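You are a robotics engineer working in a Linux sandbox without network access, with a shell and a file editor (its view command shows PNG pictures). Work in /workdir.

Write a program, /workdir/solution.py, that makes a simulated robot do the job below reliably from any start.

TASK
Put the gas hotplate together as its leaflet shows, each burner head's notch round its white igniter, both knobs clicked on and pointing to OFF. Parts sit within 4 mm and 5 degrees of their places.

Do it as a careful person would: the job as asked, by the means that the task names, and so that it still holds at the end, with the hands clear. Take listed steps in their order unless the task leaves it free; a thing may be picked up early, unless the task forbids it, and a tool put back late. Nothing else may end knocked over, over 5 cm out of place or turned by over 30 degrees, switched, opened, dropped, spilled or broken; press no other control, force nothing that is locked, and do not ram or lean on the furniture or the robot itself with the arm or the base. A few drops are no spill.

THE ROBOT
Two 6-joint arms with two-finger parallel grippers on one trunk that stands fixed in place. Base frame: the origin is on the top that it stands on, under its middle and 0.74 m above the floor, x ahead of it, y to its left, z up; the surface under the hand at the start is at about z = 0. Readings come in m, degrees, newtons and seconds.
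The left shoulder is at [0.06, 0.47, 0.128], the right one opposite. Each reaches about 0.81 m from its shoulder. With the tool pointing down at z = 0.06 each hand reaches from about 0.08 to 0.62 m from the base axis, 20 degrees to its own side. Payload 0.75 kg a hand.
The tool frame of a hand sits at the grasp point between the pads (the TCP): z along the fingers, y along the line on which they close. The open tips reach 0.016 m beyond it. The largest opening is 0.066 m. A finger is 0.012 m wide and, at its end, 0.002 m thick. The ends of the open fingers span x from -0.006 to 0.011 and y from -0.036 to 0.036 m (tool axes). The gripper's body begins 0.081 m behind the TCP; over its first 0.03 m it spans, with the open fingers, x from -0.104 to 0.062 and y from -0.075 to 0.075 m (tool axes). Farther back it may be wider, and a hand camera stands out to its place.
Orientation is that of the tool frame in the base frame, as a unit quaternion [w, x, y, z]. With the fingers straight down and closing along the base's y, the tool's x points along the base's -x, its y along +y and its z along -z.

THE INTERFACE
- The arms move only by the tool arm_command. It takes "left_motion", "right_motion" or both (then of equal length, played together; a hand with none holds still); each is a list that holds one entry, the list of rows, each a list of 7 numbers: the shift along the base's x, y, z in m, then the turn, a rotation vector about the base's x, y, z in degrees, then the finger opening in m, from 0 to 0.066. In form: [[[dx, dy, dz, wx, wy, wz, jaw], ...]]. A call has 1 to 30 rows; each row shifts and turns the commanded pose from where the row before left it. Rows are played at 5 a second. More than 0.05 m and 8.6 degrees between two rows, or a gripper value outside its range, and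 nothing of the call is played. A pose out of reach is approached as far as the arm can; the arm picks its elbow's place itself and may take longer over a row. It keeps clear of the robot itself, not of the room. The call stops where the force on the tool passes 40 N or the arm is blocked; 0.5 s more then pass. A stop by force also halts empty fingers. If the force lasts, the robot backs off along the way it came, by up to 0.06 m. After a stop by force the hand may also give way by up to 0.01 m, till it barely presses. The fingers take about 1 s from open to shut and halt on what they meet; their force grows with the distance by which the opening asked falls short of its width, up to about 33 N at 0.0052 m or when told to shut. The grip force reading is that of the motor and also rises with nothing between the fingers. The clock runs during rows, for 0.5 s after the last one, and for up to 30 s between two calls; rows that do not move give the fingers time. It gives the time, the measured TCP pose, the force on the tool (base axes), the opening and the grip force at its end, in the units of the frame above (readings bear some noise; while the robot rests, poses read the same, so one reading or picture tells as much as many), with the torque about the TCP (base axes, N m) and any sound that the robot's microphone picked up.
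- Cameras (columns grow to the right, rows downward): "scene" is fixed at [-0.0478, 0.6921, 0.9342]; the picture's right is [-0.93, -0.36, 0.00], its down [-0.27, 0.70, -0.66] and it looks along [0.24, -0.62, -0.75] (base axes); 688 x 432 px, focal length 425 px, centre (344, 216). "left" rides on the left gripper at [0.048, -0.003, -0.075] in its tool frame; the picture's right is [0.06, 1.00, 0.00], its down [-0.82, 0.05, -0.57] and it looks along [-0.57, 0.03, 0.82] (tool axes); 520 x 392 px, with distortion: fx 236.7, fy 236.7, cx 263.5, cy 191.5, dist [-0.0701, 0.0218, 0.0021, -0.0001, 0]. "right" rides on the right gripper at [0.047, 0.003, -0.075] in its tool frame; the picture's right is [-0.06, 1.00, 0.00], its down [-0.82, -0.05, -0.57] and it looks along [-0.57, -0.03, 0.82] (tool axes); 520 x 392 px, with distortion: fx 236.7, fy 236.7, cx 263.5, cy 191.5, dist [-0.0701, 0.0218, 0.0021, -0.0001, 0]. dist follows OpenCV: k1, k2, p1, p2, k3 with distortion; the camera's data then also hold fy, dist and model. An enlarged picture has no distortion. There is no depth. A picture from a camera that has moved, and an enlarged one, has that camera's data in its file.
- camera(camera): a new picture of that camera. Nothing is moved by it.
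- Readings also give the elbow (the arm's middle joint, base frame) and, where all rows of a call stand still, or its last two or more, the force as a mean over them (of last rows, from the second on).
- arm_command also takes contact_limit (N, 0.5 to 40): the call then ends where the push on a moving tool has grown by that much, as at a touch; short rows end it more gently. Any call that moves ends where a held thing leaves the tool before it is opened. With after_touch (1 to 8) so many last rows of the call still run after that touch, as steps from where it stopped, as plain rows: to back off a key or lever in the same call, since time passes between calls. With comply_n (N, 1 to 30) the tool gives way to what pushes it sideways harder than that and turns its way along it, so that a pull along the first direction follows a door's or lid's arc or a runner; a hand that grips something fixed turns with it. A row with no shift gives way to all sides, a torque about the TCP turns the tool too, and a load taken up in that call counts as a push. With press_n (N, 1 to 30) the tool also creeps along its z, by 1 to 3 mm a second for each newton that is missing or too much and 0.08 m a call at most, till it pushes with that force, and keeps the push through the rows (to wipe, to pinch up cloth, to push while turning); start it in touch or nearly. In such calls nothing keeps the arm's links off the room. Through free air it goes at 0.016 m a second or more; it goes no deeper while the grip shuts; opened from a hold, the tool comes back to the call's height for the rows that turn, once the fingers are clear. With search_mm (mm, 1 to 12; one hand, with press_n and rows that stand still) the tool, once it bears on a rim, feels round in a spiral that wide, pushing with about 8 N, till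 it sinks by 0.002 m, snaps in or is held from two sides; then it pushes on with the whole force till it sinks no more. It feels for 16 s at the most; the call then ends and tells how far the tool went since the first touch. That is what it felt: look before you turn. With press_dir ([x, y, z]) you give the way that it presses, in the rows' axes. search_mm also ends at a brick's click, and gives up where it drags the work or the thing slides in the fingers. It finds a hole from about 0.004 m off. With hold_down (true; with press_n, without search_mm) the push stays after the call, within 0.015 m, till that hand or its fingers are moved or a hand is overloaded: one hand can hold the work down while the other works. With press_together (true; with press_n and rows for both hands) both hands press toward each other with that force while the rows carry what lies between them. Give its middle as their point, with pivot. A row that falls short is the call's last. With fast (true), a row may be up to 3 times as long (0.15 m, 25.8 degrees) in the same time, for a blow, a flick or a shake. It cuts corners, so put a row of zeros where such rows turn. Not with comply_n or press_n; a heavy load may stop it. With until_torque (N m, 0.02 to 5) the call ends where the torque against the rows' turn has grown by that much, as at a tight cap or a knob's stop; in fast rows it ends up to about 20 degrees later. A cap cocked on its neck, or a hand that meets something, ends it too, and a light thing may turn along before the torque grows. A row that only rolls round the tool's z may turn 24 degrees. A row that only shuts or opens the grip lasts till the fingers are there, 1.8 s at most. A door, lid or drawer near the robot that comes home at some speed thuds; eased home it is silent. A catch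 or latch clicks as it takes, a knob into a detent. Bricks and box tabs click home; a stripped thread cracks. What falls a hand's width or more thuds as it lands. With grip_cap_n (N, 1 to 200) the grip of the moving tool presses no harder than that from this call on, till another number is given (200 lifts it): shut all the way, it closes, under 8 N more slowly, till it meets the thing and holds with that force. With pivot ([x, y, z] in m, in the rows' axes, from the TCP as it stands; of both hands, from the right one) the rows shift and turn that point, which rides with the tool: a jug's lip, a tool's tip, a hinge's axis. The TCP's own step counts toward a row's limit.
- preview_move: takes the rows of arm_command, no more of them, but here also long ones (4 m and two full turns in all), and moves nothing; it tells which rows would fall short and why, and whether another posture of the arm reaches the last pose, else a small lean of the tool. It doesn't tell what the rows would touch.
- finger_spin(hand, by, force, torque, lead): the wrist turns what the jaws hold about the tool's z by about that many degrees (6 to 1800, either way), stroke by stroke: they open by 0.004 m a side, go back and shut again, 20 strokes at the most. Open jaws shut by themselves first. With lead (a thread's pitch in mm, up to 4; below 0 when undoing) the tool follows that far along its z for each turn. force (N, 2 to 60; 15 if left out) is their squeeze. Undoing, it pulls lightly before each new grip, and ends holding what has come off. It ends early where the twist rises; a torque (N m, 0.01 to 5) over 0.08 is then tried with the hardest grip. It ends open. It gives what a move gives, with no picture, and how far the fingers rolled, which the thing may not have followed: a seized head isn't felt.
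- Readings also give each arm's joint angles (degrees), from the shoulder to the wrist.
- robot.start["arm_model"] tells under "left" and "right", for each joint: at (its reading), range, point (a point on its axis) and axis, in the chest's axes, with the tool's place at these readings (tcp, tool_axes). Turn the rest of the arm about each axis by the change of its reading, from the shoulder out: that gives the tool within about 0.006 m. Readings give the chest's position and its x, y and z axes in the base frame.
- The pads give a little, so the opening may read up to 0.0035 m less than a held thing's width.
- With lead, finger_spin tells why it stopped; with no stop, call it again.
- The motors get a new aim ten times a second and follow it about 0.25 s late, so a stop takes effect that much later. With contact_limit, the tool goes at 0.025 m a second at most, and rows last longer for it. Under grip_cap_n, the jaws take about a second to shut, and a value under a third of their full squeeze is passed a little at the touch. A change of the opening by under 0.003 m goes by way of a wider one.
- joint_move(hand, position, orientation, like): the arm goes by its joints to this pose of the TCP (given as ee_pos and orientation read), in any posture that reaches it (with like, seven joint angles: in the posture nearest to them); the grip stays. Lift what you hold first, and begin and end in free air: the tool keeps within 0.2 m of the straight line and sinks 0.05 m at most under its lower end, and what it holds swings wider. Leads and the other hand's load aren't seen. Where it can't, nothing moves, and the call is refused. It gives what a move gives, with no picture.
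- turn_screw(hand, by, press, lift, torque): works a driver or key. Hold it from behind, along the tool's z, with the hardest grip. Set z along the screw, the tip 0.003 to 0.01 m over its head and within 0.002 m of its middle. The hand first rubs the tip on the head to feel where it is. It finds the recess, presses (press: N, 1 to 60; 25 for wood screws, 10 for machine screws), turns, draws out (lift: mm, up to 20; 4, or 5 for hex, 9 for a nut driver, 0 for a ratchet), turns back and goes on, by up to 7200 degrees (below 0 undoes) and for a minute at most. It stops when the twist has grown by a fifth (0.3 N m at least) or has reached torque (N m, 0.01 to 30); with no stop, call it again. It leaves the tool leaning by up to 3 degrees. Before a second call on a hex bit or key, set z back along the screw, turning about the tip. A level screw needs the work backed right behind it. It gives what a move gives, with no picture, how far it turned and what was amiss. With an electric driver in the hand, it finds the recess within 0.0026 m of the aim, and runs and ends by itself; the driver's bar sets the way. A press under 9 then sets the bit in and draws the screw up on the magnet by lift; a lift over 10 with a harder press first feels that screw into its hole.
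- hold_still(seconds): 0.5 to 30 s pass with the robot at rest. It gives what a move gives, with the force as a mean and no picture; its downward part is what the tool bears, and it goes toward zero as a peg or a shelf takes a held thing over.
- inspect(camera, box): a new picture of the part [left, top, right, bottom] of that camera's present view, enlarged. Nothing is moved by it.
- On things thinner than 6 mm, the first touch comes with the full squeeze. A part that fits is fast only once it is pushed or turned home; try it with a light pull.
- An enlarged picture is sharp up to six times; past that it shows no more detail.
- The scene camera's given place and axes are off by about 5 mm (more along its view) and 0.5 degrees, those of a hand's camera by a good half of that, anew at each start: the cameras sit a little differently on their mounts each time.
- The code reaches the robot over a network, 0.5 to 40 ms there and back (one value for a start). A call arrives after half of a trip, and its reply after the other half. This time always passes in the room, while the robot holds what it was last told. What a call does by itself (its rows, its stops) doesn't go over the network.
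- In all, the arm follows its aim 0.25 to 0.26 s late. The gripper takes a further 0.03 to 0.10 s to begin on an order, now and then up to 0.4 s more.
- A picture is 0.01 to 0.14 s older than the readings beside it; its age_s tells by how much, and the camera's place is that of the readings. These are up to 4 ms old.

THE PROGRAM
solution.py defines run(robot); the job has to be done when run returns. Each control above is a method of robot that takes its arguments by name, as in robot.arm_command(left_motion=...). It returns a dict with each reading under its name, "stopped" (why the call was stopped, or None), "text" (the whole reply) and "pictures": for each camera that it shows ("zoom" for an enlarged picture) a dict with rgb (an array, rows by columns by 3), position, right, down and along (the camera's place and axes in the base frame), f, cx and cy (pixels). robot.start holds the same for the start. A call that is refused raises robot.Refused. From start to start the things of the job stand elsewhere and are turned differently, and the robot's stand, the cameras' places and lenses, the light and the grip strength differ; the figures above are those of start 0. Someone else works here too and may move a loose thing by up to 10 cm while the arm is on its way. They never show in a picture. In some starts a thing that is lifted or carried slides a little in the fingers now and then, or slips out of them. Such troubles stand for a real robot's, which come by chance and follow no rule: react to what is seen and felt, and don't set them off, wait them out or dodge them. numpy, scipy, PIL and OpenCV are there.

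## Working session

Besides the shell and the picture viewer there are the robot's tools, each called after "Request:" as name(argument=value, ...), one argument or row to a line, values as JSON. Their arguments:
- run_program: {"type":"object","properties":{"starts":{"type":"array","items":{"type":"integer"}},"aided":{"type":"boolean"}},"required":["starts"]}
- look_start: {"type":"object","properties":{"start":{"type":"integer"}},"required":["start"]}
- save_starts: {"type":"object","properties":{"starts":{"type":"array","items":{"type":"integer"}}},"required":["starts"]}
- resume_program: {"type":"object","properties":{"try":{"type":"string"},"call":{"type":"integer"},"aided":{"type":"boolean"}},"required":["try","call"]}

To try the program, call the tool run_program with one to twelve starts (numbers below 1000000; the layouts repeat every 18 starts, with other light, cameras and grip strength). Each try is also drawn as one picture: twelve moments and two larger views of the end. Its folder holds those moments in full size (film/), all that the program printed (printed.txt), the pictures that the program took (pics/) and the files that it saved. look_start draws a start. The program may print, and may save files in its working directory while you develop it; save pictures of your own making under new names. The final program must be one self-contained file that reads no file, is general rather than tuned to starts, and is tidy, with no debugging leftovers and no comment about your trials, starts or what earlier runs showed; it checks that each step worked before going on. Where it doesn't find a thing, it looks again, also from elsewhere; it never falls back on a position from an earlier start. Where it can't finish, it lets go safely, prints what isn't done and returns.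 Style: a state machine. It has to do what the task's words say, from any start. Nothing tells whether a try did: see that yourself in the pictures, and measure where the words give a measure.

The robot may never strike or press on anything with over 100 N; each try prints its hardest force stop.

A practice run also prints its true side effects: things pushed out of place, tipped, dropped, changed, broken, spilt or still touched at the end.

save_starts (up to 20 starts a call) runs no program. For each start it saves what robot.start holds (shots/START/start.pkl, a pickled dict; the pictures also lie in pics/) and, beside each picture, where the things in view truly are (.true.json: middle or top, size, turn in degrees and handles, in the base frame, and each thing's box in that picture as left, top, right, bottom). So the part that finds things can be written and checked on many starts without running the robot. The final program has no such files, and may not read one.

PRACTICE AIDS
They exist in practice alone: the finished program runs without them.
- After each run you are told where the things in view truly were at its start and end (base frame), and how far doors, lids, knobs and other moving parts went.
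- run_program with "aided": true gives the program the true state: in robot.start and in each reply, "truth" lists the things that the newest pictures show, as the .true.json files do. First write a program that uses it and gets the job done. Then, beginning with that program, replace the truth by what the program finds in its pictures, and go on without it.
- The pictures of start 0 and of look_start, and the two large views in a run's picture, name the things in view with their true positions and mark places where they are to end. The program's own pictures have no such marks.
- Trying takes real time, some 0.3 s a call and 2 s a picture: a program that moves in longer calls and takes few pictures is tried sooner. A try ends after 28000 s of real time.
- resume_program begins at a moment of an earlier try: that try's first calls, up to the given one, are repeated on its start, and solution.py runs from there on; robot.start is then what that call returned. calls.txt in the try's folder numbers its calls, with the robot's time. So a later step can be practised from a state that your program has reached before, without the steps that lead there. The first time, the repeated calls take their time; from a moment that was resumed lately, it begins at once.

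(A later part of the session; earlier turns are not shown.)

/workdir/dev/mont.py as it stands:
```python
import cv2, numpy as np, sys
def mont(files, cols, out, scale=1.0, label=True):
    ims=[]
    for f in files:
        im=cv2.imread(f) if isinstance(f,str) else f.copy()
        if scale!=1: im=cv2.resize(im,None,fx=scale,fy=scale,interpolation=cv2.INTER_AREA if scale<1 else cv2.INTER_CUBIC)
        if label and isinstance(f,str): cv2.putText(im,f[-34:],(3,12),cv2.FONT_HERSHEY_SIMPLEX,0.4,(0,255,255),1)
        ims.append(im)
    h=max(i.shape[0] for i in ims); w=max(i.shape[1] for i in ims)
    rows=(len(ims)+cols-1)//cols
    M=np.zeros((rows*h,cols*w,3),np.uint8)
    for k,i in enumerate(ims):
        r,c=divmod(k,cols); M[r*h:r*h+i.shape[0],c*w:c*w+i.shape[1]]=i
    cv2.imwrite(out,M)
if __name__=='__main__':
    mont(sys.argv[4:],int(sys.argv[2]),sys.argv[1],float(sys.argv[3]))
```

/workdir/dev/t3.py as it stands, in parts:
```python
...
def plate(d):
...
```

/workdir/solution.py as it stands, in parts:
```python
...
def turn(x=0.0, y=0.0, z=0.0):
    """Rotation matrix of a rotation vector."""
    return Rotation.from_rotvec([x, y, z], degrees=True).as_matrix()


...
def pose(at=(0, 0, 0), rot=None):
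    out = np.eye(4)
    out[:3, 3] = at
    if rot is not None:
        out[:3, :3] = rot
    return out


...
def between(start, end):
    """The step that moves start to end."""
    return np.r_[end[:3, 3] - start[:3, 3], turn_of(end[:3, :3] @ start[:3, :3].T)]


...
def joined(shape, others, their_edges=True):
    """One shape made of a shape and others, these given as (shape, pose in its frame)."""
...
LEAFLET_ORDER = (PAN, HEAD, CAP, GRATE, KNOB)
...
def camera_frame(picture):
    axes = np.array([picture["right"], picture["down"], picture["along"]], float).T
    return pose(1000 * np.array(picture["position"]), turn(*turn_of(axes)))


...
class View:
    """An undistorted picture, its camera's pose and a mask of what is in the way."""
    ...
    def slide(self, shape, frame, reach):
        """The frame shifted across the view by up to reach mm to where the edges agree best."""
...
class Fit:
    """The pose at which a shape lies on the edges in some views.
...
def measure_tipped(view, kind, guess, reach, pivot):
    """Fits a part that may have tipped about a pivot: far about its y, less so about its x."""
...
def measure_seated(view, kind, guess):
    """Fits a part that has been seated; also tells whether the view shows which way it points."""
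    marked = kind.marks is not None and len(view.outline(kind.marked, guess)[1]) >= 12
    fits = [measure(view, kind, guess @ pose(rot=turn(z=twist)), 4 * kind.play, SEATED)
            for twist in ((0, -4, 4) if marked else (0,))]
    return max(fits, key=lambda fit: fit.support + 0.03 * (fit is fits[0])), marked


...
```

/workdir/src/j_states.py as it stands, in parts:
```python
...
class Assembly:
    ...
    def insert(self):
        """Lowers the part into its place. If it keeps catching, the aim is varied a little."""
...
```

Request:
run_program(
  starts=[512,513,514,515,516,517,518,519,520,521,522,523],
)

```text
start 512: the program ran to its end; ended at 3415 s after 1360 calls; force stops 0; side effects: porch grate1 is still touched; picture: runs/047_start512/film.png
truly, at the start (base frame, m): drip pan middle [0.359, 0.375, 0.01], turned -84.0 degrees; burner head middle [0.501, 0.357, 0.01], turned -66.0 degrees; burner cap middle [0.2, 0.474, 0.008], turned 123.0 degrees; small grate middle [0.534, -0.296, 0.021], turned -20.0 degrees; drip pan middle [0.031, 0.267, 0.01], turned 178.0 degrees; burner head middle [0.331, 0.544, 0.01], turned -29.0 degrees; burner cap middle [0.336, -0.287, 0.008], turned 53.0 degrees; small grate middle [0.093, -0.282, 0.021], turned 124.0 degrees; red knob middle [0.251, -0.448, 0.014], turned 136.0 degrees; red knob middle [0.398, -0.39, 0.014], turned -118.0 degrees; coffee filter ring middle [0.305, -0.795, 0.013], turned -90.0 degrees; hotplate leaflet middle [0.583, 0.041, 0.133], turned -92.0 degrees
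truly, at the end (base frame, m): drip pan middle [0.32, -0.053, 0.063], turned -67.0 degrees; burner head middle [0.32, -0.052, 0.072], turned -91.0 degrees; burner cap middle [0.32, 0.124, 0.084], turned 45.0 degrees; small grate middle [0.319, -0.054, 0.078], turned -90.0 degrees; drip pan middle [0.32, 0.124, 0.063], turned -116.0 degrees; burner head middle [0.32, 0.124, 0.072], turned -90.0 degrees; burner cap middle [0.319, -0.052, 0.084], turned 83.0 degrees; small grate middle [0.076, -0.084, 0.043], turned 14.0 degrees; red knob middle [0.251, -0.448, 0.014], turned 136.0 degrees; red knob middle [0.398, -0.39, 0.014], turned -118.0 degrees; coffee filter ring middle [0.305, -0.795, 0.013], turned -90.0 degrees; coffee basket middle [0.355, -0.915, 0.023], turned -90.0 degrees; linen tray middle [0.325, 0.92, 0.023], turned 0.0 degrees; pump stem middle [0.235, -0.985, 0.08], turned -90.0 degrees
CARRY: stopped in row 1 (left hand): the held thing left the tool; the commanded pose is now the measured one
APPROACH: the burner head is not where it was
CARRY: stopped in row 6 (right hand): the held thing left the tool; the commanded pose is now the measured one
CARRY: stopped in row 30 (right hand): the held thing left the tool; the commanded pose is now the measured one
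Not done: the left grate.
Not done: the left knob.
Not done: the right knob.

start 513: the program ran to its end; ended at 1700 s after 1327 calls; force stops 0; side effects: none; picture: runs/047_start513/film.png
truly, at the start (base frame, m): drip pan middle [0.434, 0.264, 0.01], turned -105.0 degrees; burner head middle [0.409, 0.437, 0.01], turned 40.0 degrees; burner cap middle [0.117, 0.092, 0.008], turned -153.0 degrees; small grate middle [0.546, -0.394, 0.021], turned -44.0 degrees; drip pan middle [0.263, 0.233, 0.01], turned 111.0 degrees; burner head middle [0.239, 0.438, 0.01], turned -54.0 degrees; burner cap middle [0.339, -0.503, 0.008], turned -125.0 degrees; small grate middle [0.328, -0.351, 0.021], turned -97.0 degrees; red knob middle [0.269, -0.606, 0.014], turned 21.0 degrees; red knob middle [0.189, -0.402, 0.014], turned 149.0 degrees; linen tray middle [0.375, 0.82, 0.023], turned 0.0 degrees; gas hotplate middle [0.349, -0.065, 0.039], turned -90.0 degrees; hotplate leaflet middle [0.629, -0.027, 0.133], turned -87.0 degrees
truly, at the end (base frame, m): drip pan middle [0.37, -0.153, 0.063], turned -59.0 degrees; burner head middle [0.37, 0.024, 0.072], turned -90.0 degrees; burner cap middle [0.37, 0.025, 0.084], turned -138.0 degrees; small grate middle [0.371, 0.024, 0.078], turned 0.0 degrees; drip pan middle [0.371, 0.022, 0.063], turned 49.0 degrees; burner head middle [0.369, -0.153, 0.072], turned -90.0 degrees; burner cap middle [0.368, -0.153, 0.084], turned -21.0 degrees; small grate middle [0.369, -0.154, 0.078], turned 0.0 degrees; red knob middle [0.262, -0.153, 0.08], turned -90.0 degrees; red knob middle [0.262, 0.023, 0.08], turned -90.0 degrees; linen tray middle [0.375, 0.82, 0.023], turned 0.0 degrees; coffee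 filter ring middle [0.355, -0.895, 0.013], turned -90.0 degrees
APPROACH: the drip pan is not where it was
GRASP: stopped in row 3 (right hand): the held thing left the tool; the commanded pose is now the measured one

start 514: the program ran to its end; ended at 1768 s after 1366 calls; force stops 0; side effects: none; picture: runs/047_start514/film.png
truly, at the start (base frame, m): drip pan middle [0.434, 0.31, 0.01], turned -88.0 degrees; burner head middle [0.638, 0.353, 0.01], turned -120.0 degrees; burner cap middle [0.309, 0.469, 0.008], turned 167.0 degrees; small grate middle [0.44, -0.304, 0.021], turned 159.0 degrees; drip pan middle [0.128, 0.242, 0.01], turned 109.0 degrees; burner head middle [0.43, 0.476, 0.01], turned -132.0 degrees; burner cap middle [0.296, -0.509, 0.008], turned 53.0 degrees; small grate middle [0.141, -0.206, 0.021], turned 88.0 degrees; red knob middle [0.609, -0.325, 0.014], turned -89.0 degrees; red knob middle [0.291, -0.402, 0.014], turned -59.0 degrees; gas hotplate middle [0.349, -0.015, 0.039], turned -90.0 degrees; hotplate leaflet middle [0.632, 0.043, 0.133], turned -86.0 degrees
truly, at the end (base frame, m): drip pan middle [0.37, 0.072, 0.063], turned -93.0 degrees; burner head middle [0.371, -0.103, 0.072], turned -92.0 degrees; burner cap middle [0.371, 0.074, 0.084], turned 122.0 degrees; small grate middle [0.369, 0.074, 0.078], turned -90.0 degrees; drip pan middle [0.371, -0.102, 0.063], turned 146.0 degrees; burner head middle [0.37, 0.074, 0.072], turned -89.0 degrees; burner cap middle [0.372, -0.102, 0.084], turned 110.0 degrees; small grate middle [0.37, -0.103, 0.078], turned 90.0 degrees; red knob middle [0.262, 0.073, 0.08], turned -90.0 degrees; red knob middle [0.262, -0.103, 0.08], turned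 -90.0 degrees; coffee filter ring middle [0.355, -0.845, 0.013], turned -90.0 degrees; linen tray middle [0.375, 0.87, 0.023], turned 0.0 degrees; coffee basket middle [0.405, -0.965, 0.023], turned -90.0 degrees
CARRY: stopped in row 1 (left hand): the held thing left the tool; the commanded pose is now the measured one

start 515: the program ran to its end; ended at 1642 s after 1273 calls; force stops 0; side effects: none; picture: runs/047_start515/film.png
truly, at the start (base frame, m): drip pan middle [0.393, 0.312, 0.01], turned -111.0 degrees; burner head middle [0.565, 0.33, 0.01], turned -7.0 degrees; burner cap middle [0.525, 0.432, 0.008], turned 67.0 degrees; small grate middle [0.47, -0.305, 0.021], turned 152.0 degrees; drip pan middle [0.077, 0.241, 0.01], turned -106.0 degrees; burner head middle [0.438, 0.539, 0.01], turned -169.0 degrees; burner cap middle [0.437, -0.488, 0.008], turned -74.0 degrees; small grate middle [0.145, -0.256, 0.021], turned -179.0 degrees; red knob middle [0.335, -0.447, 0.014], turned 178.0 degrees; red knob middle [0.204, -0.409, 0.014], turned -56.0 degrees; gas hotplate middle [0.348, 0.035, 0.039], turned -90.0 degrees; hotplate leaflet middle [0.618, 0.038, 0.133], turned -93.0 degrees
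truly, at the end (base frame, m): drip pan middle [0.371, 0.123, 0.063], turned -146.0 degrees; burner head middle [0.37, -0.053, 0.072], turned -89.0 degrees; burner cap middle [0.371, 0.123, 0.084], turned 22.0 degrees; small grate middle [0.37, 0.124, 0.078], turned -180.0 degrees; drip pan middle [0.369, -0.051, 0.063], turned -3.0 degrees; burner head middle [0.37, 0.123, 0.072], turned -91.0 degrees; burner cap middle [0.371, -0.052, 0.084], turned -13.0 degrees; small grate middle [0.369, -0.054, 0.078], turned -180.0 degrees; red knob middle [0.262, -0.053, 0.08], turned -90.0 degrees; red knob middle [0.262, 0.123, 0.08], turned -90.0 degrees; coffee filter ring middle [0.355, -0.795, 0.013], turned -90.0 degrees; coffee basket middle [0.405, -0.915, 0.023], turned -90.0 degrees; linen tray middle [0.375, 0.92, 0.023], turned 0.0 degrees; pump stem middle [0.285, -0.985, 0.08], turned -90.0 degrees
APPROACH: the drip pan is not where it was

start 516: the program ran to its end; ended at 1680 s after 1302 calls; force stops 0; side effects: none; picture: runs/047_start516/film.png
truly, at the start (base frame, m): drip pan middle [0.422, 0.252, 0.01], turned -87.0 degrees; burner head middle [0.585, 0.422, 0.01], turned -115.0 degrees; burner cap middle [0.31, 0.3, 0.008], turned 152.0 degrees; small grate middle [0.414, -0.355, 0.021], turned -88.0 degrees; drip pan middle [0.306, 0.47, 0.01], turned 90.0 degrees; burner head middle [0.479, 0.494, 0.01], turned 16.0 degrees; burner cap middle [0.245, -0.486, 0.008], turned -102.0 degrees; small grate middle [0.238, -0.336, 0.021], turned -171.0 degrees; red knob middle [0.468, -0.495, 0.014], turned -19.0 degrees; red knob middle [0.333, -0.471, 0.014], turned -164.0 degrees; gas hotplate middle [0.349, -0.015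, 0.039], turned -90.0 degrees; hotplate leaflet middle [0.63, 0.106, 0.133], turned -87.0 degrees
truly, at the end (base frame, m): drip pan middle [0.37, -0.104, 0.063], turned -79.0 degrees; burner head middle [0.37, -0.102, 0.072], turned -90.0 degrees; burner cap middle [0.371, 0.074, 0.084], turned 138.0 degrees; small grate middle [0.369, -0.104, 0.078], turned 0.0 degrees; drip pan middle [0.372, 0.074, 0.063], turned 26.0 degrees; burner head middle [0.37, 0.074, 0.072], turned -89.0 degrees; burner cap middle [0.371, -0.102, 0.084], turned -12.0 degrees; small grate middle [0.369, 0.074, 0.078], turned 90.0 degrees; red knob middle [0.262, -0.103, 0.08], turned -90.0 degrees; red knob middle [0.262, 0.073, 0.08], turned -90.0 degrees; coffee filter ring middle [0.355, -0.845, 0.013], turned -90.0 degrees; linen tray middle [0.375, 0.87, 0.023], turned 0.0 degrees; coffee basket middle [0.405, -0.965, 0.023], turned -90.0 degrees

start 517: the program ran to its end; ended at 1789 s after 1355 calls; force stops 0; side effects: none; picture: runs/047_start517/film.png
truly, at the start (base frame, m): drip pan middle [0.384, 0.325, 0.01], turned -64.0 degrees; burner head middle [0.242, 0.351, 0.01], turned -129.0 degrees; burner cap middle [0.422, 0.534, 0.008], turned -43.0 degrees; small grate middle [0.469, -0.352, 0.021], turned 6.0 degrees; drip pan middle [0.626, 0.289, 0.01], turned 147.0 degrees; burner head middle [0.332, 0.513, 0.01], turned -176.0 degrees; burner cap middle [0.592, -0.34, 0.008], turned -178.0 degrees; small grate middle [0.233, -0.366, 0.021], turned 80.0 degrees; red knob middle [0.399, -0.47, 0.014], turned 168.0 degrees; red knob middle [0.418, -0.548, 0.014], turned 119.0 degrees; gas hotplate middle [0.348, -0.015, 0.039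], turned -90.0 degrees; hotplate leaflet middle [0.61, -0.04, 0.133], turned -96.0 degrees
truly, at the end (base frame, m): drip pan middle [0.37, 0.072, 0.063], turned -71.0 degrees; burner head middle [0.37, -0.103, 0.072], turned -90.0 degrees; burner cap middle [0.371, 0.073, 0.084], turned -104.0 degrees; small grate middle [0.369, -0.104, 0.078], turned 0.0 degrees; drip pan middle [0.368, -0.102, 0.063], turned 79.0 degrees; burner head middle [0.371, 0.073, 0.072], turned -90.0 degrees; burner cap middle [0.37, -0.102, 0.084], turned -118.0 degrees; small grate middle [0.369, 0.074, 0.078], turned -90.0 degrees; red knob middle [0.262, 0.073, 0.08], turned -90.0 degrees; red knob middle [0.262, -0.103, 0.08], turned -90.0 degrees; coffee filter ring middle [0.355, -0.845, 0.013], turned -90.0 degrees; linen tray middle [0.375, 0.87, 0.023], turned 0.0 degrees; coffee basket middle [0.405, -0.965, 0.023], turned -90.0 degrees
GRASP: stopped in row 3 (left hand): the held thing left the tool; the commanded pose is now the measured one
APPROACH: the burner head is not where it was

start 518: the program ran to its end; ended at 1627 s after 1251 calls; force stops 0; side effects: none; picture: runs/047_start518/film.png
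truly, at the start (base frame, m): drip pan middle [0.401, 0.331, 0.01], turned -84.0 degrees; burner head middle [0.536, 0.392, 0.01], turned -163.0 degrees; burner cap middle [0.061, 0.259, 0.008], turned 165.0 degrees; small grate middle [0.412, -0.277, 0.021], turned -89.0 degrees; drip pan middle [0.251, 0.361, 0.01], turned -104.0 degrees; burner head middle [0.435, 0.464, 0.01], turned 40.0 degrees; burner cap middle [0.541, -0.41, 0.008], turned -39.0 degrees; small grate middle [0.222, -0.303, 0.021], turned -98.0 degrees; red knob middle [0.254, -0.48, 0.014], turned -101.0 degrees; red knob middle [0.435, -0.408, 0.014], turned -46.0 degrees; gas hotplate middle [0.298, 0.035, 0.039], turned -90.0 degrees; hotplate leaflet middle [0.579, 0.022, 0.133], turned -89.0 degrees
truly, at the end (base frame, m): drip pan middle [0.321, -0.055, 0.063], turned -59.0 degrees; burner head middle [0.319, -0.053, 0.072], turned -90.0 degrees; burner cap middle [0.321, 0.124, 0.084], turned -151.0 degrees; small grate middle [0.321, -0.052, 0.078], turned 0.0 degrees; drip pan middle [0.32, 0.125, 0.063], turned -115.0 degrees; burner head middle [0.32, 0.124, 0.072], turned -90.0 degrees; burner cap middle [0.318, -0.053, 0.084], turned 6.0 degrees; small grate middle [0.319, 0.124, 0.078], turned 0.0 degrees; red knob middle [0.212, -0.053, 0.08], turned -90.0 degrees; red knob middle [0.212, 0.123, 0.08], turned -90.0 degrees; coffee filter ring middle [0.305, -0.795, 0.013], turned -90.0 degrees; coffee basket middle [0.355, -0.915, 0.023], turned -90.0 degrees; linen tray middle [0.325, 0.92, 0.023], turned 0.0 degrees
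APPROACH: the knob is not where it was

start 519: the program ran to its end; ended at 1714 s after 1336 calls; force stops 0; side effects: none; picture: runs/047_start519/film.png
truly, at the start (base frame, m): drip pan middle [0.458, 0.263, 0.01], turned -82.0 degrees; burner head middle [0.536, 0.395, 0.01], turned 40.0 degrees; burner cap middle [0.23, 0.462, 0.008], turned -51.0 degrees; small grate middle [0.535, -0.378, 0.021], turned 168.0 degrees; drip pan middle [0.288, 0.336, 0.01], turned 109.0 degrees; burner head middle [0.431, 0.424, 0.01], turned -57.0 degrees; burner cap middle [0.402, -0.277, 0.008], turned 19.0 degrees; small grate middle [0.231, -0.361, 0.021], turned 12.0 degrees; red knob middle [0.238, -0.495, 0.014], turned 106.0 degrees; red knob middle [0.381, -0.436, 0.014], turned -130.0 degrees; gas hotplate middle [0.349, -0.015, 0.039], turned -90.0 degrees; hotplate leaflet middle [0.608, -0.057, 0.133], turned -89.0 degrees
truly, at the end (base frame, m): drip pan middle [0.369, -0.102, 0.063], turned -66.0 degrees; burner head middle [0.371, 0.073, 0.072], turned -90.0 degrees; burner cap middle [0.372, 0.073, 0.084], turned -97.0 degrees; small grate middle [0.369, 0.074, 0.078], turned -90.0 degrees; drip pan middle [0.372, 0.072, 0.063], turned 59.0 degrees; burner head middle [0.371, -0.103, 0.072], turned -90.0 degrees; burner cap middle [0.371, -0.103, 0.084], turned -30.0 degrees; small grate middle [0.369, -0.104, 0.078], turned 90.0 degrees; red knob middle [0.262, 0.073, 0.08], turned -90.0 degrees; red knob middle [0.262, -0.103, 0.08], turned -90.0 degrees; coffee filter ring middle [0.355, -0.845, 0.013], turned -90.0 degrees; linen tray middle [0.375, 0.87, 0.023], turned 0.0 degrees; coffee basket middle [0.405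, -0.965, 0.023], turned -90.0 degrees
APPROACH: the burner cap is not where it was

start 520: the program ran to its end; ended at 5126 s after 4797 calls; force stops 0; side effects: none; picture: runs/047_start520/film.png
truly, at the start (base frame, m): drip pan middle [0.44, 0.385, 0.01], turned 177.0 degrees; burner head middle [0.323, 0.35, 0.01], turned 85.0 degrees; burner cap middle [0.334, 0.512, 0.008], turned -154.0 degrees; small grate middle [0.48, -0.326, 0.021], turned -86.0 degrees; drip pan middle [0.15, 0.305, 0.01], turned -74.0 degrees; burner head middle [0.457, 0.521, 0.01], turned -18.0 degrees; burner cap middle [0.498, -0.452, 0.008], turned -60.0 degrees; small grate middle [0.259, -0.303, 0.021], turned -108.0 degrees; red knob middle [0.373, -0.481, 0.014], turned 75.0 degrees; red knob middle [0.573, -0.53, 0.014], turned -46.0 degrees; gas hotplate middle [0.349, -0.015, 0.039], turned -90.0 degrees; hotplate leaflet middle [0.587, 0.071, 0.133], turned -90.0 degrees
truly, at the end (base frame, m): drip pan middle [0.37, -0.103, 0.063], turned 139.0 degrees; burner head middle [0.37, 0.073, 0.072], turned -93.0 degrees; burner cap middle [0.371, 0.071, 0.089], turned -36.0 degrees; small grate middle [0.48, -0.326, 0.021], turned -86.0 degrees; drip pan middle [0.372, 0.073, 0.063], turned -73.0 degrees; burner head middle [0.37, -0.103, 0.072], turned -90.0 degrees; burner cap middle [0.498, -0.452, 0.008], turned -60.0 degrees; small grate middle [0.259, -0.303, 0.021], turned -108.0 degrees; red knob middle [0.373, -0.481, 0.014], turned 75.0 degrees; red knob middle [0.573, -0.53, 0.014], turned -46.0 degrees; coffee filter ring middle [0.355, -0.845, 0.013], turned -90.0 degrees; linen tray middle [0.375, 0.87, 0.023], turned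 0.0 degrees; coffee basket middle [0.405, -0.965, 0.023], turned -90.0 degrees
CARRY: stopped in row 1 (right hand): the held thing left the tool; the commanded pose is now the measured one
CARRY: stopped in row 6 (left hand): the held thing left the tool; the commanded pose is now the measured one
CARRY: stopped in row 2 (left hand): the held thing left the tool; the commanded pose is now the measured one
APPROACH: the burner cap is not where it was
CARRY: the burner cap has left the fingers
Not done: the left burner cap.
Not done: the right burner cap.
Not done: the left grate.
Not done: the right grate.
Not done: the left knob.
Not done: the right knob.

start 521: the program ran to its end; ended at 1609 s after 1240 calls; force stops 0; side effects: none; picture: runs/047_start521/film.png
truly, at the start (base frame, m): drip pan middle [0.46, 0.339, 0.01], turned -76.0 degrees; burner head middle [0.666, 0.382, 0.01], turned 69.0 degrees; burner cap middle [0.278, 0.474, 0.008], turned 168.0 degrees; small grate middle [0.496, -0.304, 0.021], turned -160.0 degrees; drip pan middle [0.187, 0.338, 0.01], turned 15.0 degrees; burner head middle [0.367, 0.483, 0.01], turned 111.0 degrees; burner cap middle [0.379, -0.442, 0.008], turned -125.0 degrees; small grate middle [0.153, -0.245, 0.021], turned 3.0 degrees; red knob middle [0.503, -0.116, 0.014], turned -92.0 degrees; red knob middle [0.21, -0.407, 0.014], turned 75.0 degrees; coffee filter ring middle [0.355, -0.795, 0.013], turned -90.0 degrees; gas hotplate middle [0.348, 0.035, 0.039], turned -90.0 degrees; coffee basket middle [0.405, -0.915, 0.023], turned -90.0 degrees; hotplate leaflet middle [0.643, 0.041, 0.133], turned -89.0 degrees
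truly, at the end (base frame, m): drip pan middle [0.371, -0.053, 0.063], turned -26.0 degrees; burner head middle [0.37, -0.052, 0.072], turned -91.0 degrees; burner cap middle [0.371, 0.123, 0.084], turned 123.0 degrees; small grate middle [0.369, -0.054, 0.078], turned -180.0 degrees; drip pan middle [0.369, 0.122, 0.063], turned 2.0 degrees; burner head middle [0.37, 0.124, 0.072], turned -88.0 degrees; burner cap middle [0.37, -0.052, 0.084], turned -65.0 degrees; small grate middle [0.369, 0.124, 0.078], turned 180.0 degrees; red knob middle [0.262, -0.053, 0.08], turned -90.0 degrees; red knob middle [0.262, 0.123, 0.08], turned -90.0 degrees; coffee filter ring middle [0.355, -0.795, 0.013], turned -90.0 degrees; coffee basket middle [0.405, -0.915, 0.023], turned -90.0 degrees; linen tray middle [0.375, 0.92, 0.023], turned 0.0 degrees; pump stem middle [0.285, -0.985, 0.08], turned -90.0 degrees

start 522: the program ran to its end; ended at 3646 s after 3190 calls; force stops 0; side effects: none; picture: runs/047_start522/film.png
truly, at the start (base frame, m): drip pan middle [0.322, 0.287, 0.01], turned -104.0 degrees; burner head middle [0.559, 0.274, 0.01], turned 105.0 degrees; burner cap middle [0.224, 0.405, 0.008], turned 44.0 degrees; small grate middle [0.467, -0.318, 0.021], turned -85.0 degrees; drip pan middle [0.073, 0.15, 0.01], turned 154.0 degrees; burner head middle [0.432, 0.439, 0.01], turned 114.0 degrees; burner cap middle [0.512, -0.448, 0.008], turned -166.0 degrees; small grate middle [0.213, -0.3, 0.021], turned -102.0 degrees; red knob middle [0.189, -0.445, 0.014], turned -50.0 degrees; red knob middle [0.334, -0.464, 0.014], turned -134.0 degrees; gas hotplate middle [0.349, -0.015, 0.039], turned -90.0 degrees; hotplate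 leaflet middle [0.642, -0.011, 0.133], turned -93.0 degrees
truly, at the end (base frame, m): drip pan middle [0.369, 0.072, 0.063], turned -108.0 degrees; burner head middle [0.371, -0.103, 0.072], turned -90.0 degrees; burner cap middle [0.371, 0.074, 0.084], turned 147.0 degrees; small grate middle [0.369, 0.073, 0.078], turned -180.0 degrees; drip pan middle [0.369, -0.102, 0.063], turned -174.0 degrees; burner head middle [0.37, 0.074, 0.072], turned -91.0 degrees; burner cap middle [0.372, -0.103, 0.084], turned -62.0 degrees; small grate middle [0.371, -0.104, 0.078], turned -90.0 degrees; red knob middle [0.262, 0.073, 0.08], turned -90.0 degrees; red knob middle [0.262, -0.103, 0.08], turned -90.0 degrees; coffee filter ring middle [0.355, -0.845, 0.013], turned -90.0 degrees; linen tray middle [0.375, 0.87, 0.023], turned 0.0 degrees; coffee basket middle [0.405, -0.965, 0.023], turned -90.0 degrees

start 523: the program ran to its end; ended at 7128 s after 6670 calls; force stops 0; side effects: none; picture: runs/047_start523/film.png
truly, at the start (base frame, m): drip pan middle [0.353, 0.302, 0.01], turned -95.0 degrees; burner head middle [0.589, 0.374, 0.01], turned 69.0 degrees; burner cap middle [0.393, 0.465, 0.008], turned -163.0 degrees; small grate middle [0.415, -0.302, 0.021], turned -105.0 degrees; drip pan middle [0.085, 0.225, 0.01], turned -148.0 degrees; burner head middle [0.193, 0.447, 0.01], turned 179.0 degrees; burner cap middle [0.52, -0.456, 0.008], turned -92.0 degrees; small grate middle [0.081, -0.244, 0.021], turned -2.0 degrees; red knob middle [0.256, -0.409, 0.014], turned 8.0 degrees; red knob middle [0.362, -0.561, 0.014], turned -179.0 degrees; gas hotplate middle [0.349, -0.015, 0.039], turned -90.0 degrees; hotplate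 leaflet middle [0.644, -0.049, 0.133], turned -92.0 degrees
truly, at the end (base frame, m): drip pan middle [0.37, 0.071, 0.063], turned -109.0 degrees; burner head middle [0.37, 0.072, 0.072], turned -92.0 degrees; burner cap middle [0.37, 0.072, 0.089], turned 87.0 degrees; small grate middle [0.415, -0.302, 0.021], turned -105.0 degrees; drip pan middle [0.37, -0.103, 0.063], turned -79.0 degrees; burner head middle [0.37, -0.103, 0.072], turned -91.0 degrees; burner cap middle [0.371, -0.102, 0.084], turned -47.0 degrees; small grate middle [0.081, -0.244, 0.021], turned -2.0 degrees; red knob middle [0.256, -0.409, 0.014], turned 8.0 degrees; red knob middle [0.362, -0.561, 0.014], turned -179.0 degrees; coffee filter ring middle [0.355, -0.845, 0.013], turned -90.0 degrees; linen tray middle [0.375, 0.87, 0.023], turned 0.0 degrees; coffee basket middle [0.405, -0.965, 0.023], turned -90.0 degrees
CARRY: stopped in row 6 (left hand): the held thing left the tool; the commanded pose is now the measured one
WITHDRAW: the burner cap does not go in
WITHDRAW: the burner cap does not go in
GRASP: stopped in row 3 (left hand): the held thing left the tool; the commanded pose is now the measured one
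The left burner cap does not sit right.
CARRY: stopped in row 3 (left hand): the held thing left the tool; the commanded pose is now the measured one
Not done: the left burner cap.
Not done: the left grate.
Not done: the right grate.
Not done: the left knob.
Not done: the right knob.
```

```bash
cd /workdir; cat > dev/strip.py <<'E'
import sys,glob,os
sys.path.insert(0,'/workdir/dev')
from mont import mont
run,a,b,step=sys.argv[1],int(sys.argv[2]),int(sys.argv[3]),int(sys.argv[4])
fs=sorted(glob.glob(f'/workdir/runs/{run}/pics/*_zoom.png'),key=lambda f:int(os.path.basename(f).split('_')[0]))
fs=[f for f in fs if a<=int(os.path.basename(f).split('_')[0])<=b][::step]
import cv2
ims=[]
for f in fs:
    im=cv2.resize(cv2.imread(f),(260,196),interpolation=cv2.INTER_AREA)
    cv2.putText(im,os.path.basename(f)[:-9],(3,14),cv2.FONT_HERSHEY_SIMPLEX,0.5,(0,255,255),1); ims.append(im)
mont(ims,7,sys.argv[5] if len(sys.argv)>5 else '/workdir/pics/m1.png'); print(len(fs))
E
python3 dev/strip.py 047_start523 560 900 2 pics/m1.png; python3 dev/strip.py 047_start522 200 2600 14 pics/m2.png
```

```text
34
30
```

View /workdir/pics/m1.png

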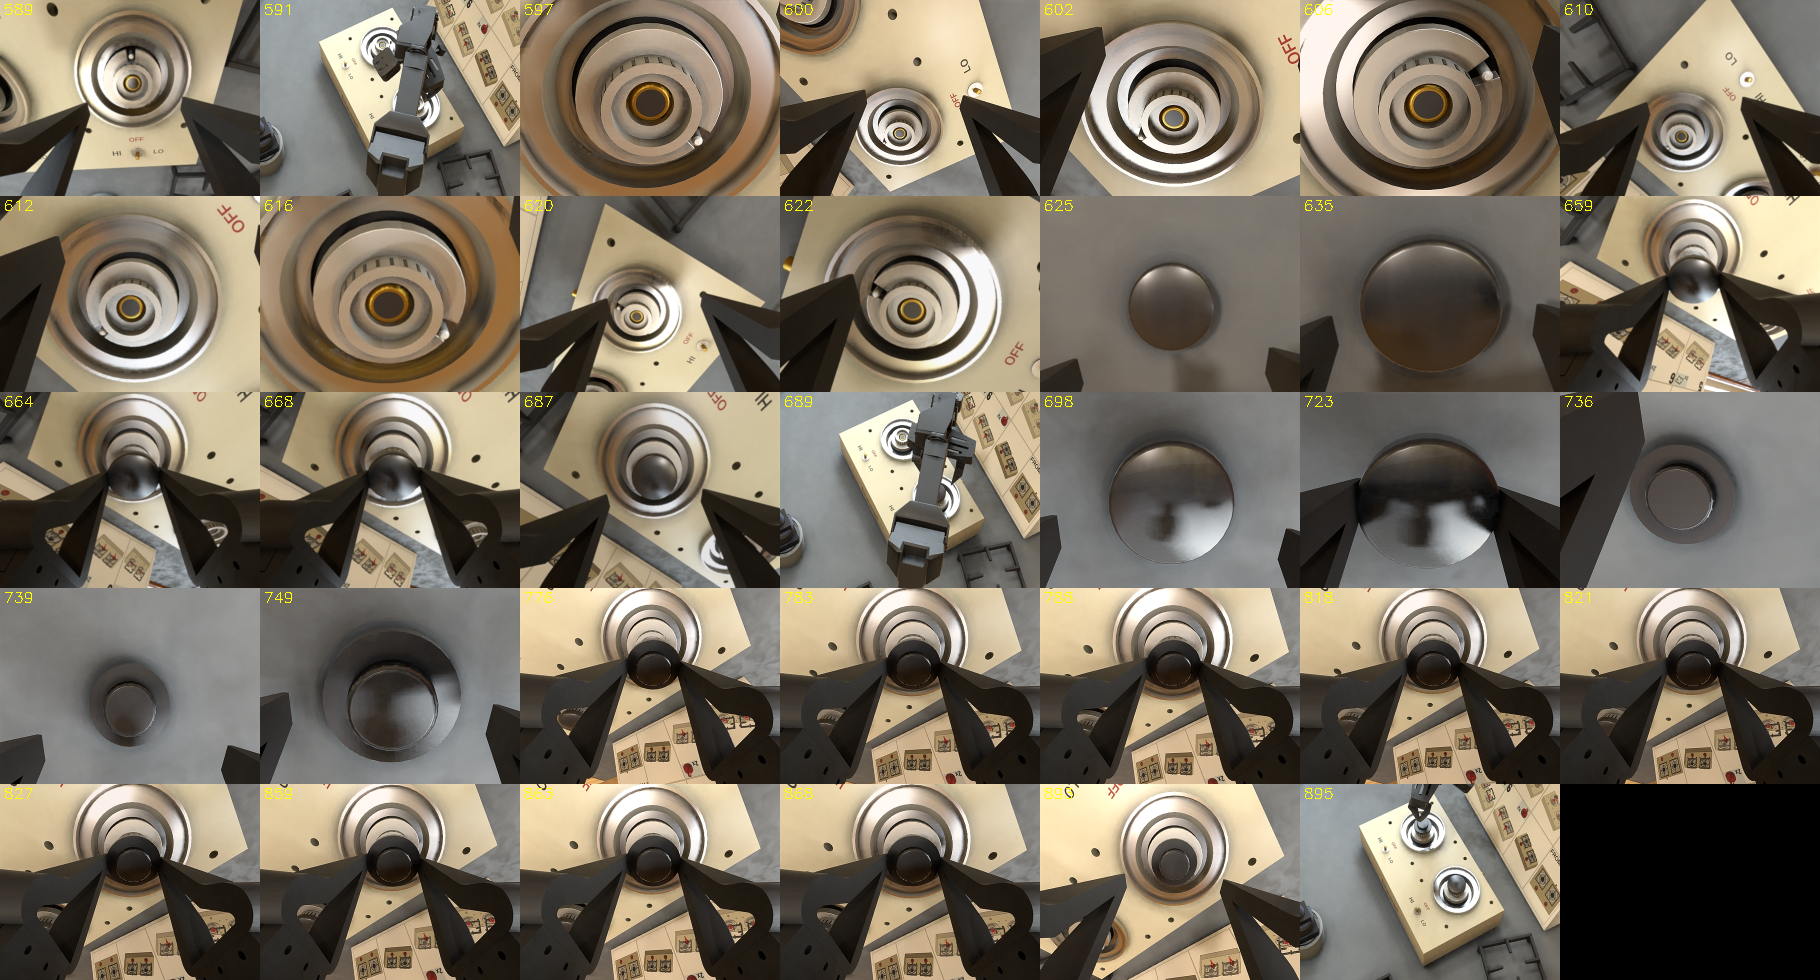

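View /workdir/pics/m2.png

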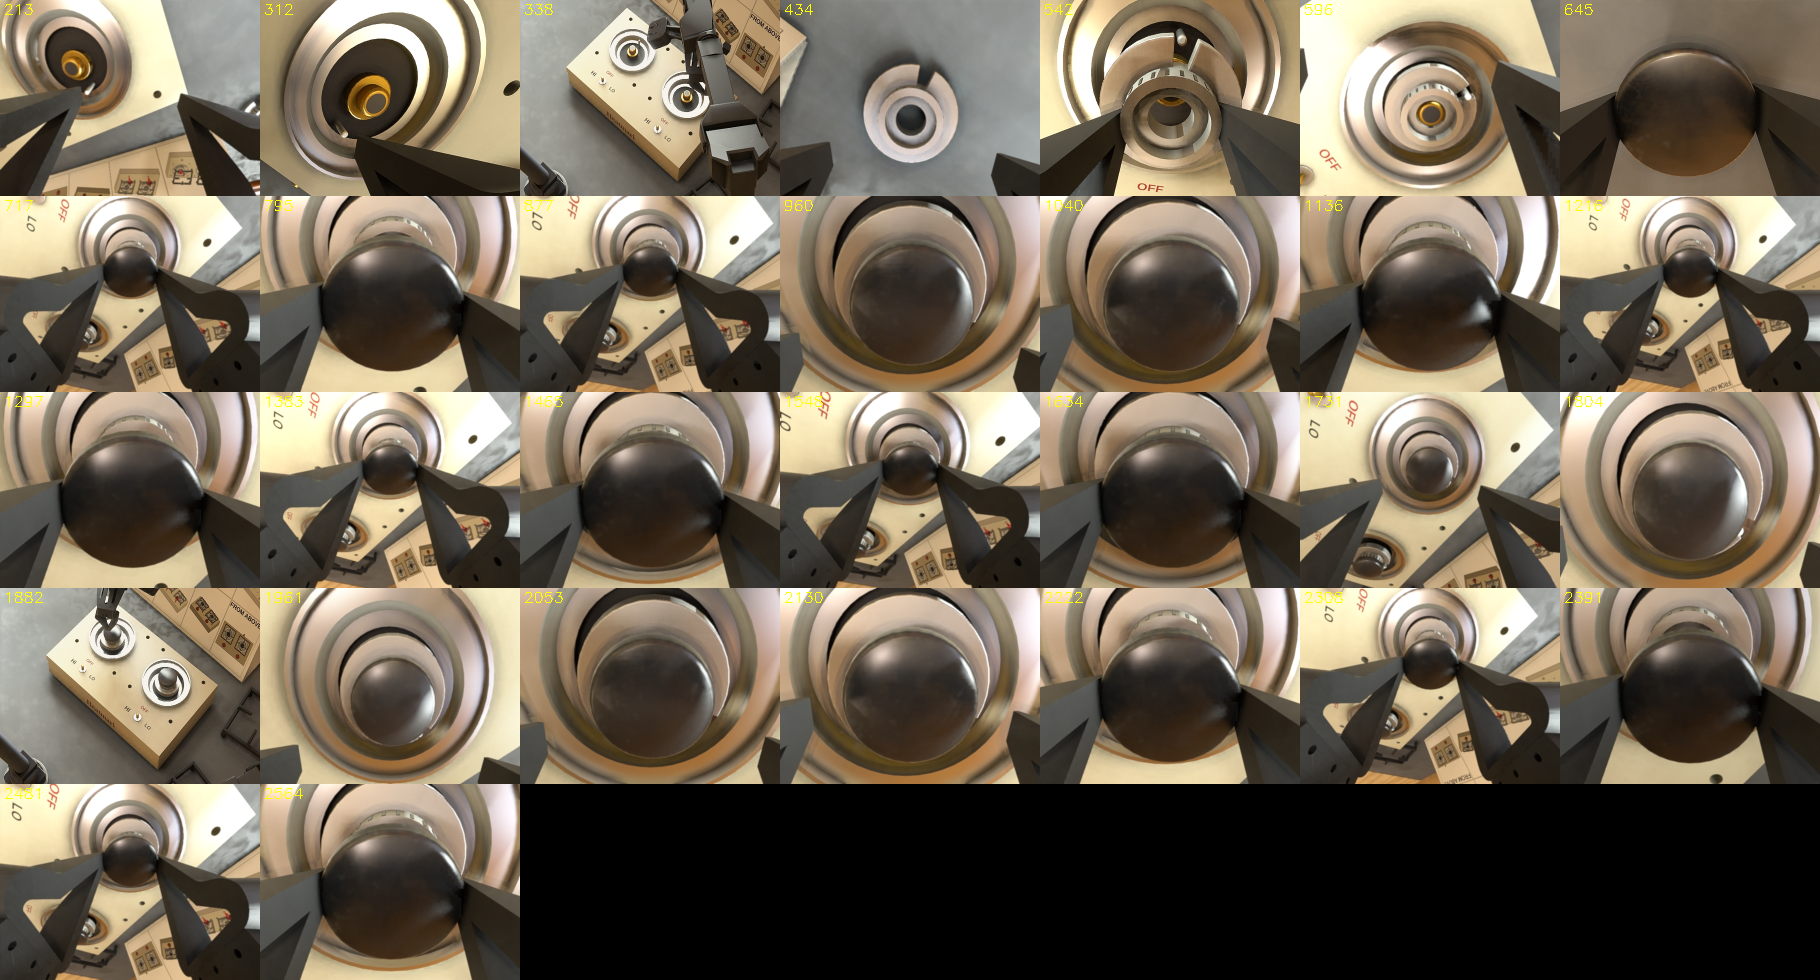

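View /workdir/runs/047_start512/film.png

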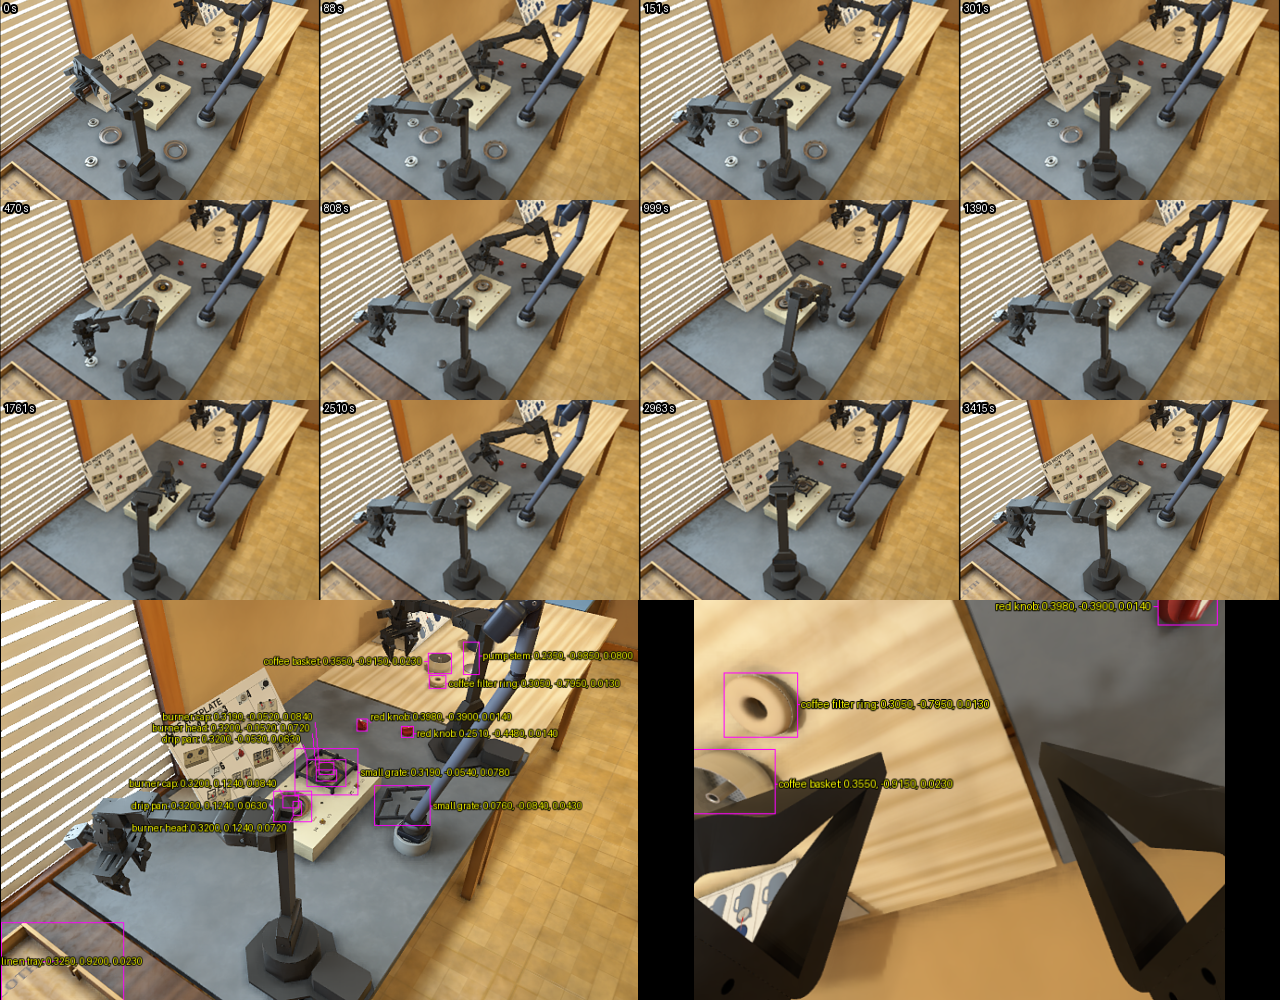

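```bash
cd /workdir/dev; cat > off.py <<'E'
import sys, glob, json, os, importlib.util, cv2, numpy as np
np.set_printoptions(precision=1,suppress=True,linewidth=200)
def load(path='/workdir/solution.py'):
    spec=importlib.util.spec_from_file_location('S',path); S=importlib.util.module_from_spec(spec); sys.modules['S']=S; spec.loader.exec_module(S); return S
def nums(run): return sorted(int(os.path.basename(f).split('_')[0]) for f in glob.glob(f'/workdir/runs/{run}/pics/*_zoom.png'))
def meta(run,n): return json.load(open(f'/workdir/runs/{run}/pics/{n:03d}_zoom.json'))
def view(S,run,n):
    j=meta(run,n); j['rgb']=cv2.imread(f'/workdir/runs/{run}/pics/{n:03d}_zoom.png')[:,:,::-1]
    return S.View(j,S.camera_frame(j))
E
cat > t522.py <<'E'
from off import *
S=load('/workdir/dev/final_046.py'); run='047_start522'
N=nums(run); plate=S.pose((370,-15,64))
seats={(k,s):S.pose((k.seat[0],s*88,k.seat[1])) for k in S.LEAFLET_ORDER[:3] for s in (1,-1)}
whole=S.joined(S.PLATE,[(k.shape,p) for (k,s),p in seats.items()])
bare=S.joined(S.PLATE,[(k.shape,p) for (k,s),p in seats.items()],False)
c=0
for i,n in enumerate(N):
    if 680<n<2700 and meta(run,n)['position'][2]>0.6:
        c+=1
        if c>9: break
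        a,b=view(S,run,N[i-2]),view(S,run,N[i-1])
        p=max((S.Fit([a],whole,a.slide(whole,plate@S.pose(rot=S.turn(z=tw)),45)[0],(20,20,20,6,6,6),slack=5) for tw in (-4,0,4)),key=lambda f:f.support)
        p=S.Fit([a],whole,p.frame,(3,3,3,3,3,3),slack=1)
        seat=p.frame@seats[S.CAP,1]
        f=S.measure_tipped(b,S.CAP,seat,10,seat); g=S.measure_seated(b,S.CAP,seat)[0]
        print(N[i-1],round(p.support,2),S.between(seat,f.frame),round(f.support,2),f.count,'| seated',S.between(seat,g.frame),round(g.support,2))
E
python3 t522.py; cd ..; python3 dev/strip.py 047_start512 1040 1200 2 pics/m1.png; python3 dev/strip.py 047_start520 680 900 2 pics/m2.png; python3 - <<'E'
import pickle,glob
s=pickle.load(open(glob.glob('/workdir/shots/0/start.pkl')[0],'rb')); print(s['arm_model']['left']['range'])
E
```

```text
680 0.53 [-0. -0.  0.  0.  0.  0.] 0.0 0 | seated [-0. -0.  0.  0.  0.  0.] 0.0
756 0.54 [ 2.5  0.1 -1.1 -4.8 -4.2  0. ] 0.91 129 | seated [ 1.7  0.4 -1.8 -3.6  0.1  0. ] 0.85
832 0.5 [ 0.9 -0.3 -1.9 -4.8 -5.6 -0. ] 0.9 131 | seated [-0.1  0.5 -1.5 -1.5 -1.3  0. ] 0.86
949 0.51 [ 0.9 -0.8 -2.2 -4.5 -4.6  0. ] 0.93 131 | seated [ 0.3 -0.  -1.2 -1.6 -2.3 -0. ] 0.88
1024 0.51 [ 1.  -0.7 -2.1 -5.8 -6.2 -0. ] 0.88 129 | seated [-0.3  0.1 -1.9 -2.7 -0.4  0. ] 0.85
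1101 0.52 [ 1.6 -2.1 -2.6 -5.8 -6.4  0.1] 0.88 132 | seated [ 0.4 -0.3  0.1 -0.  -2.1  0. ] 0.87
1180 0.51 [ 1.3 -1.4 -2.2 -5.4 -5.6  0. ] 0.89 130 | seated [ 0.5  0.2  0.2  0.3 -2.4  0. ] 0.84
1256 0.51 [ 1.4 -1.9 -2.5 -5.6 -6.2  0.1] 0.93 131 | seated [ 0.  -0.7 -1.5 -1.4 -0.4  0. ] 0.85
1337 0.51 [ 1.1 -1.1 -1.9 -5.2 -5.7  0. ] 0.89 133 | seated [-0.1 -0.4 -1.9 -2.7 -0.2  0. ] 0.85
41
19
[[-175.0, 175.0], [-104.0, 70.0], [0.0, 0.0], [2.0, 178.0], [-175.0, 175.0], [-105.0, 126.0], [-175.0, 175.0]]
```

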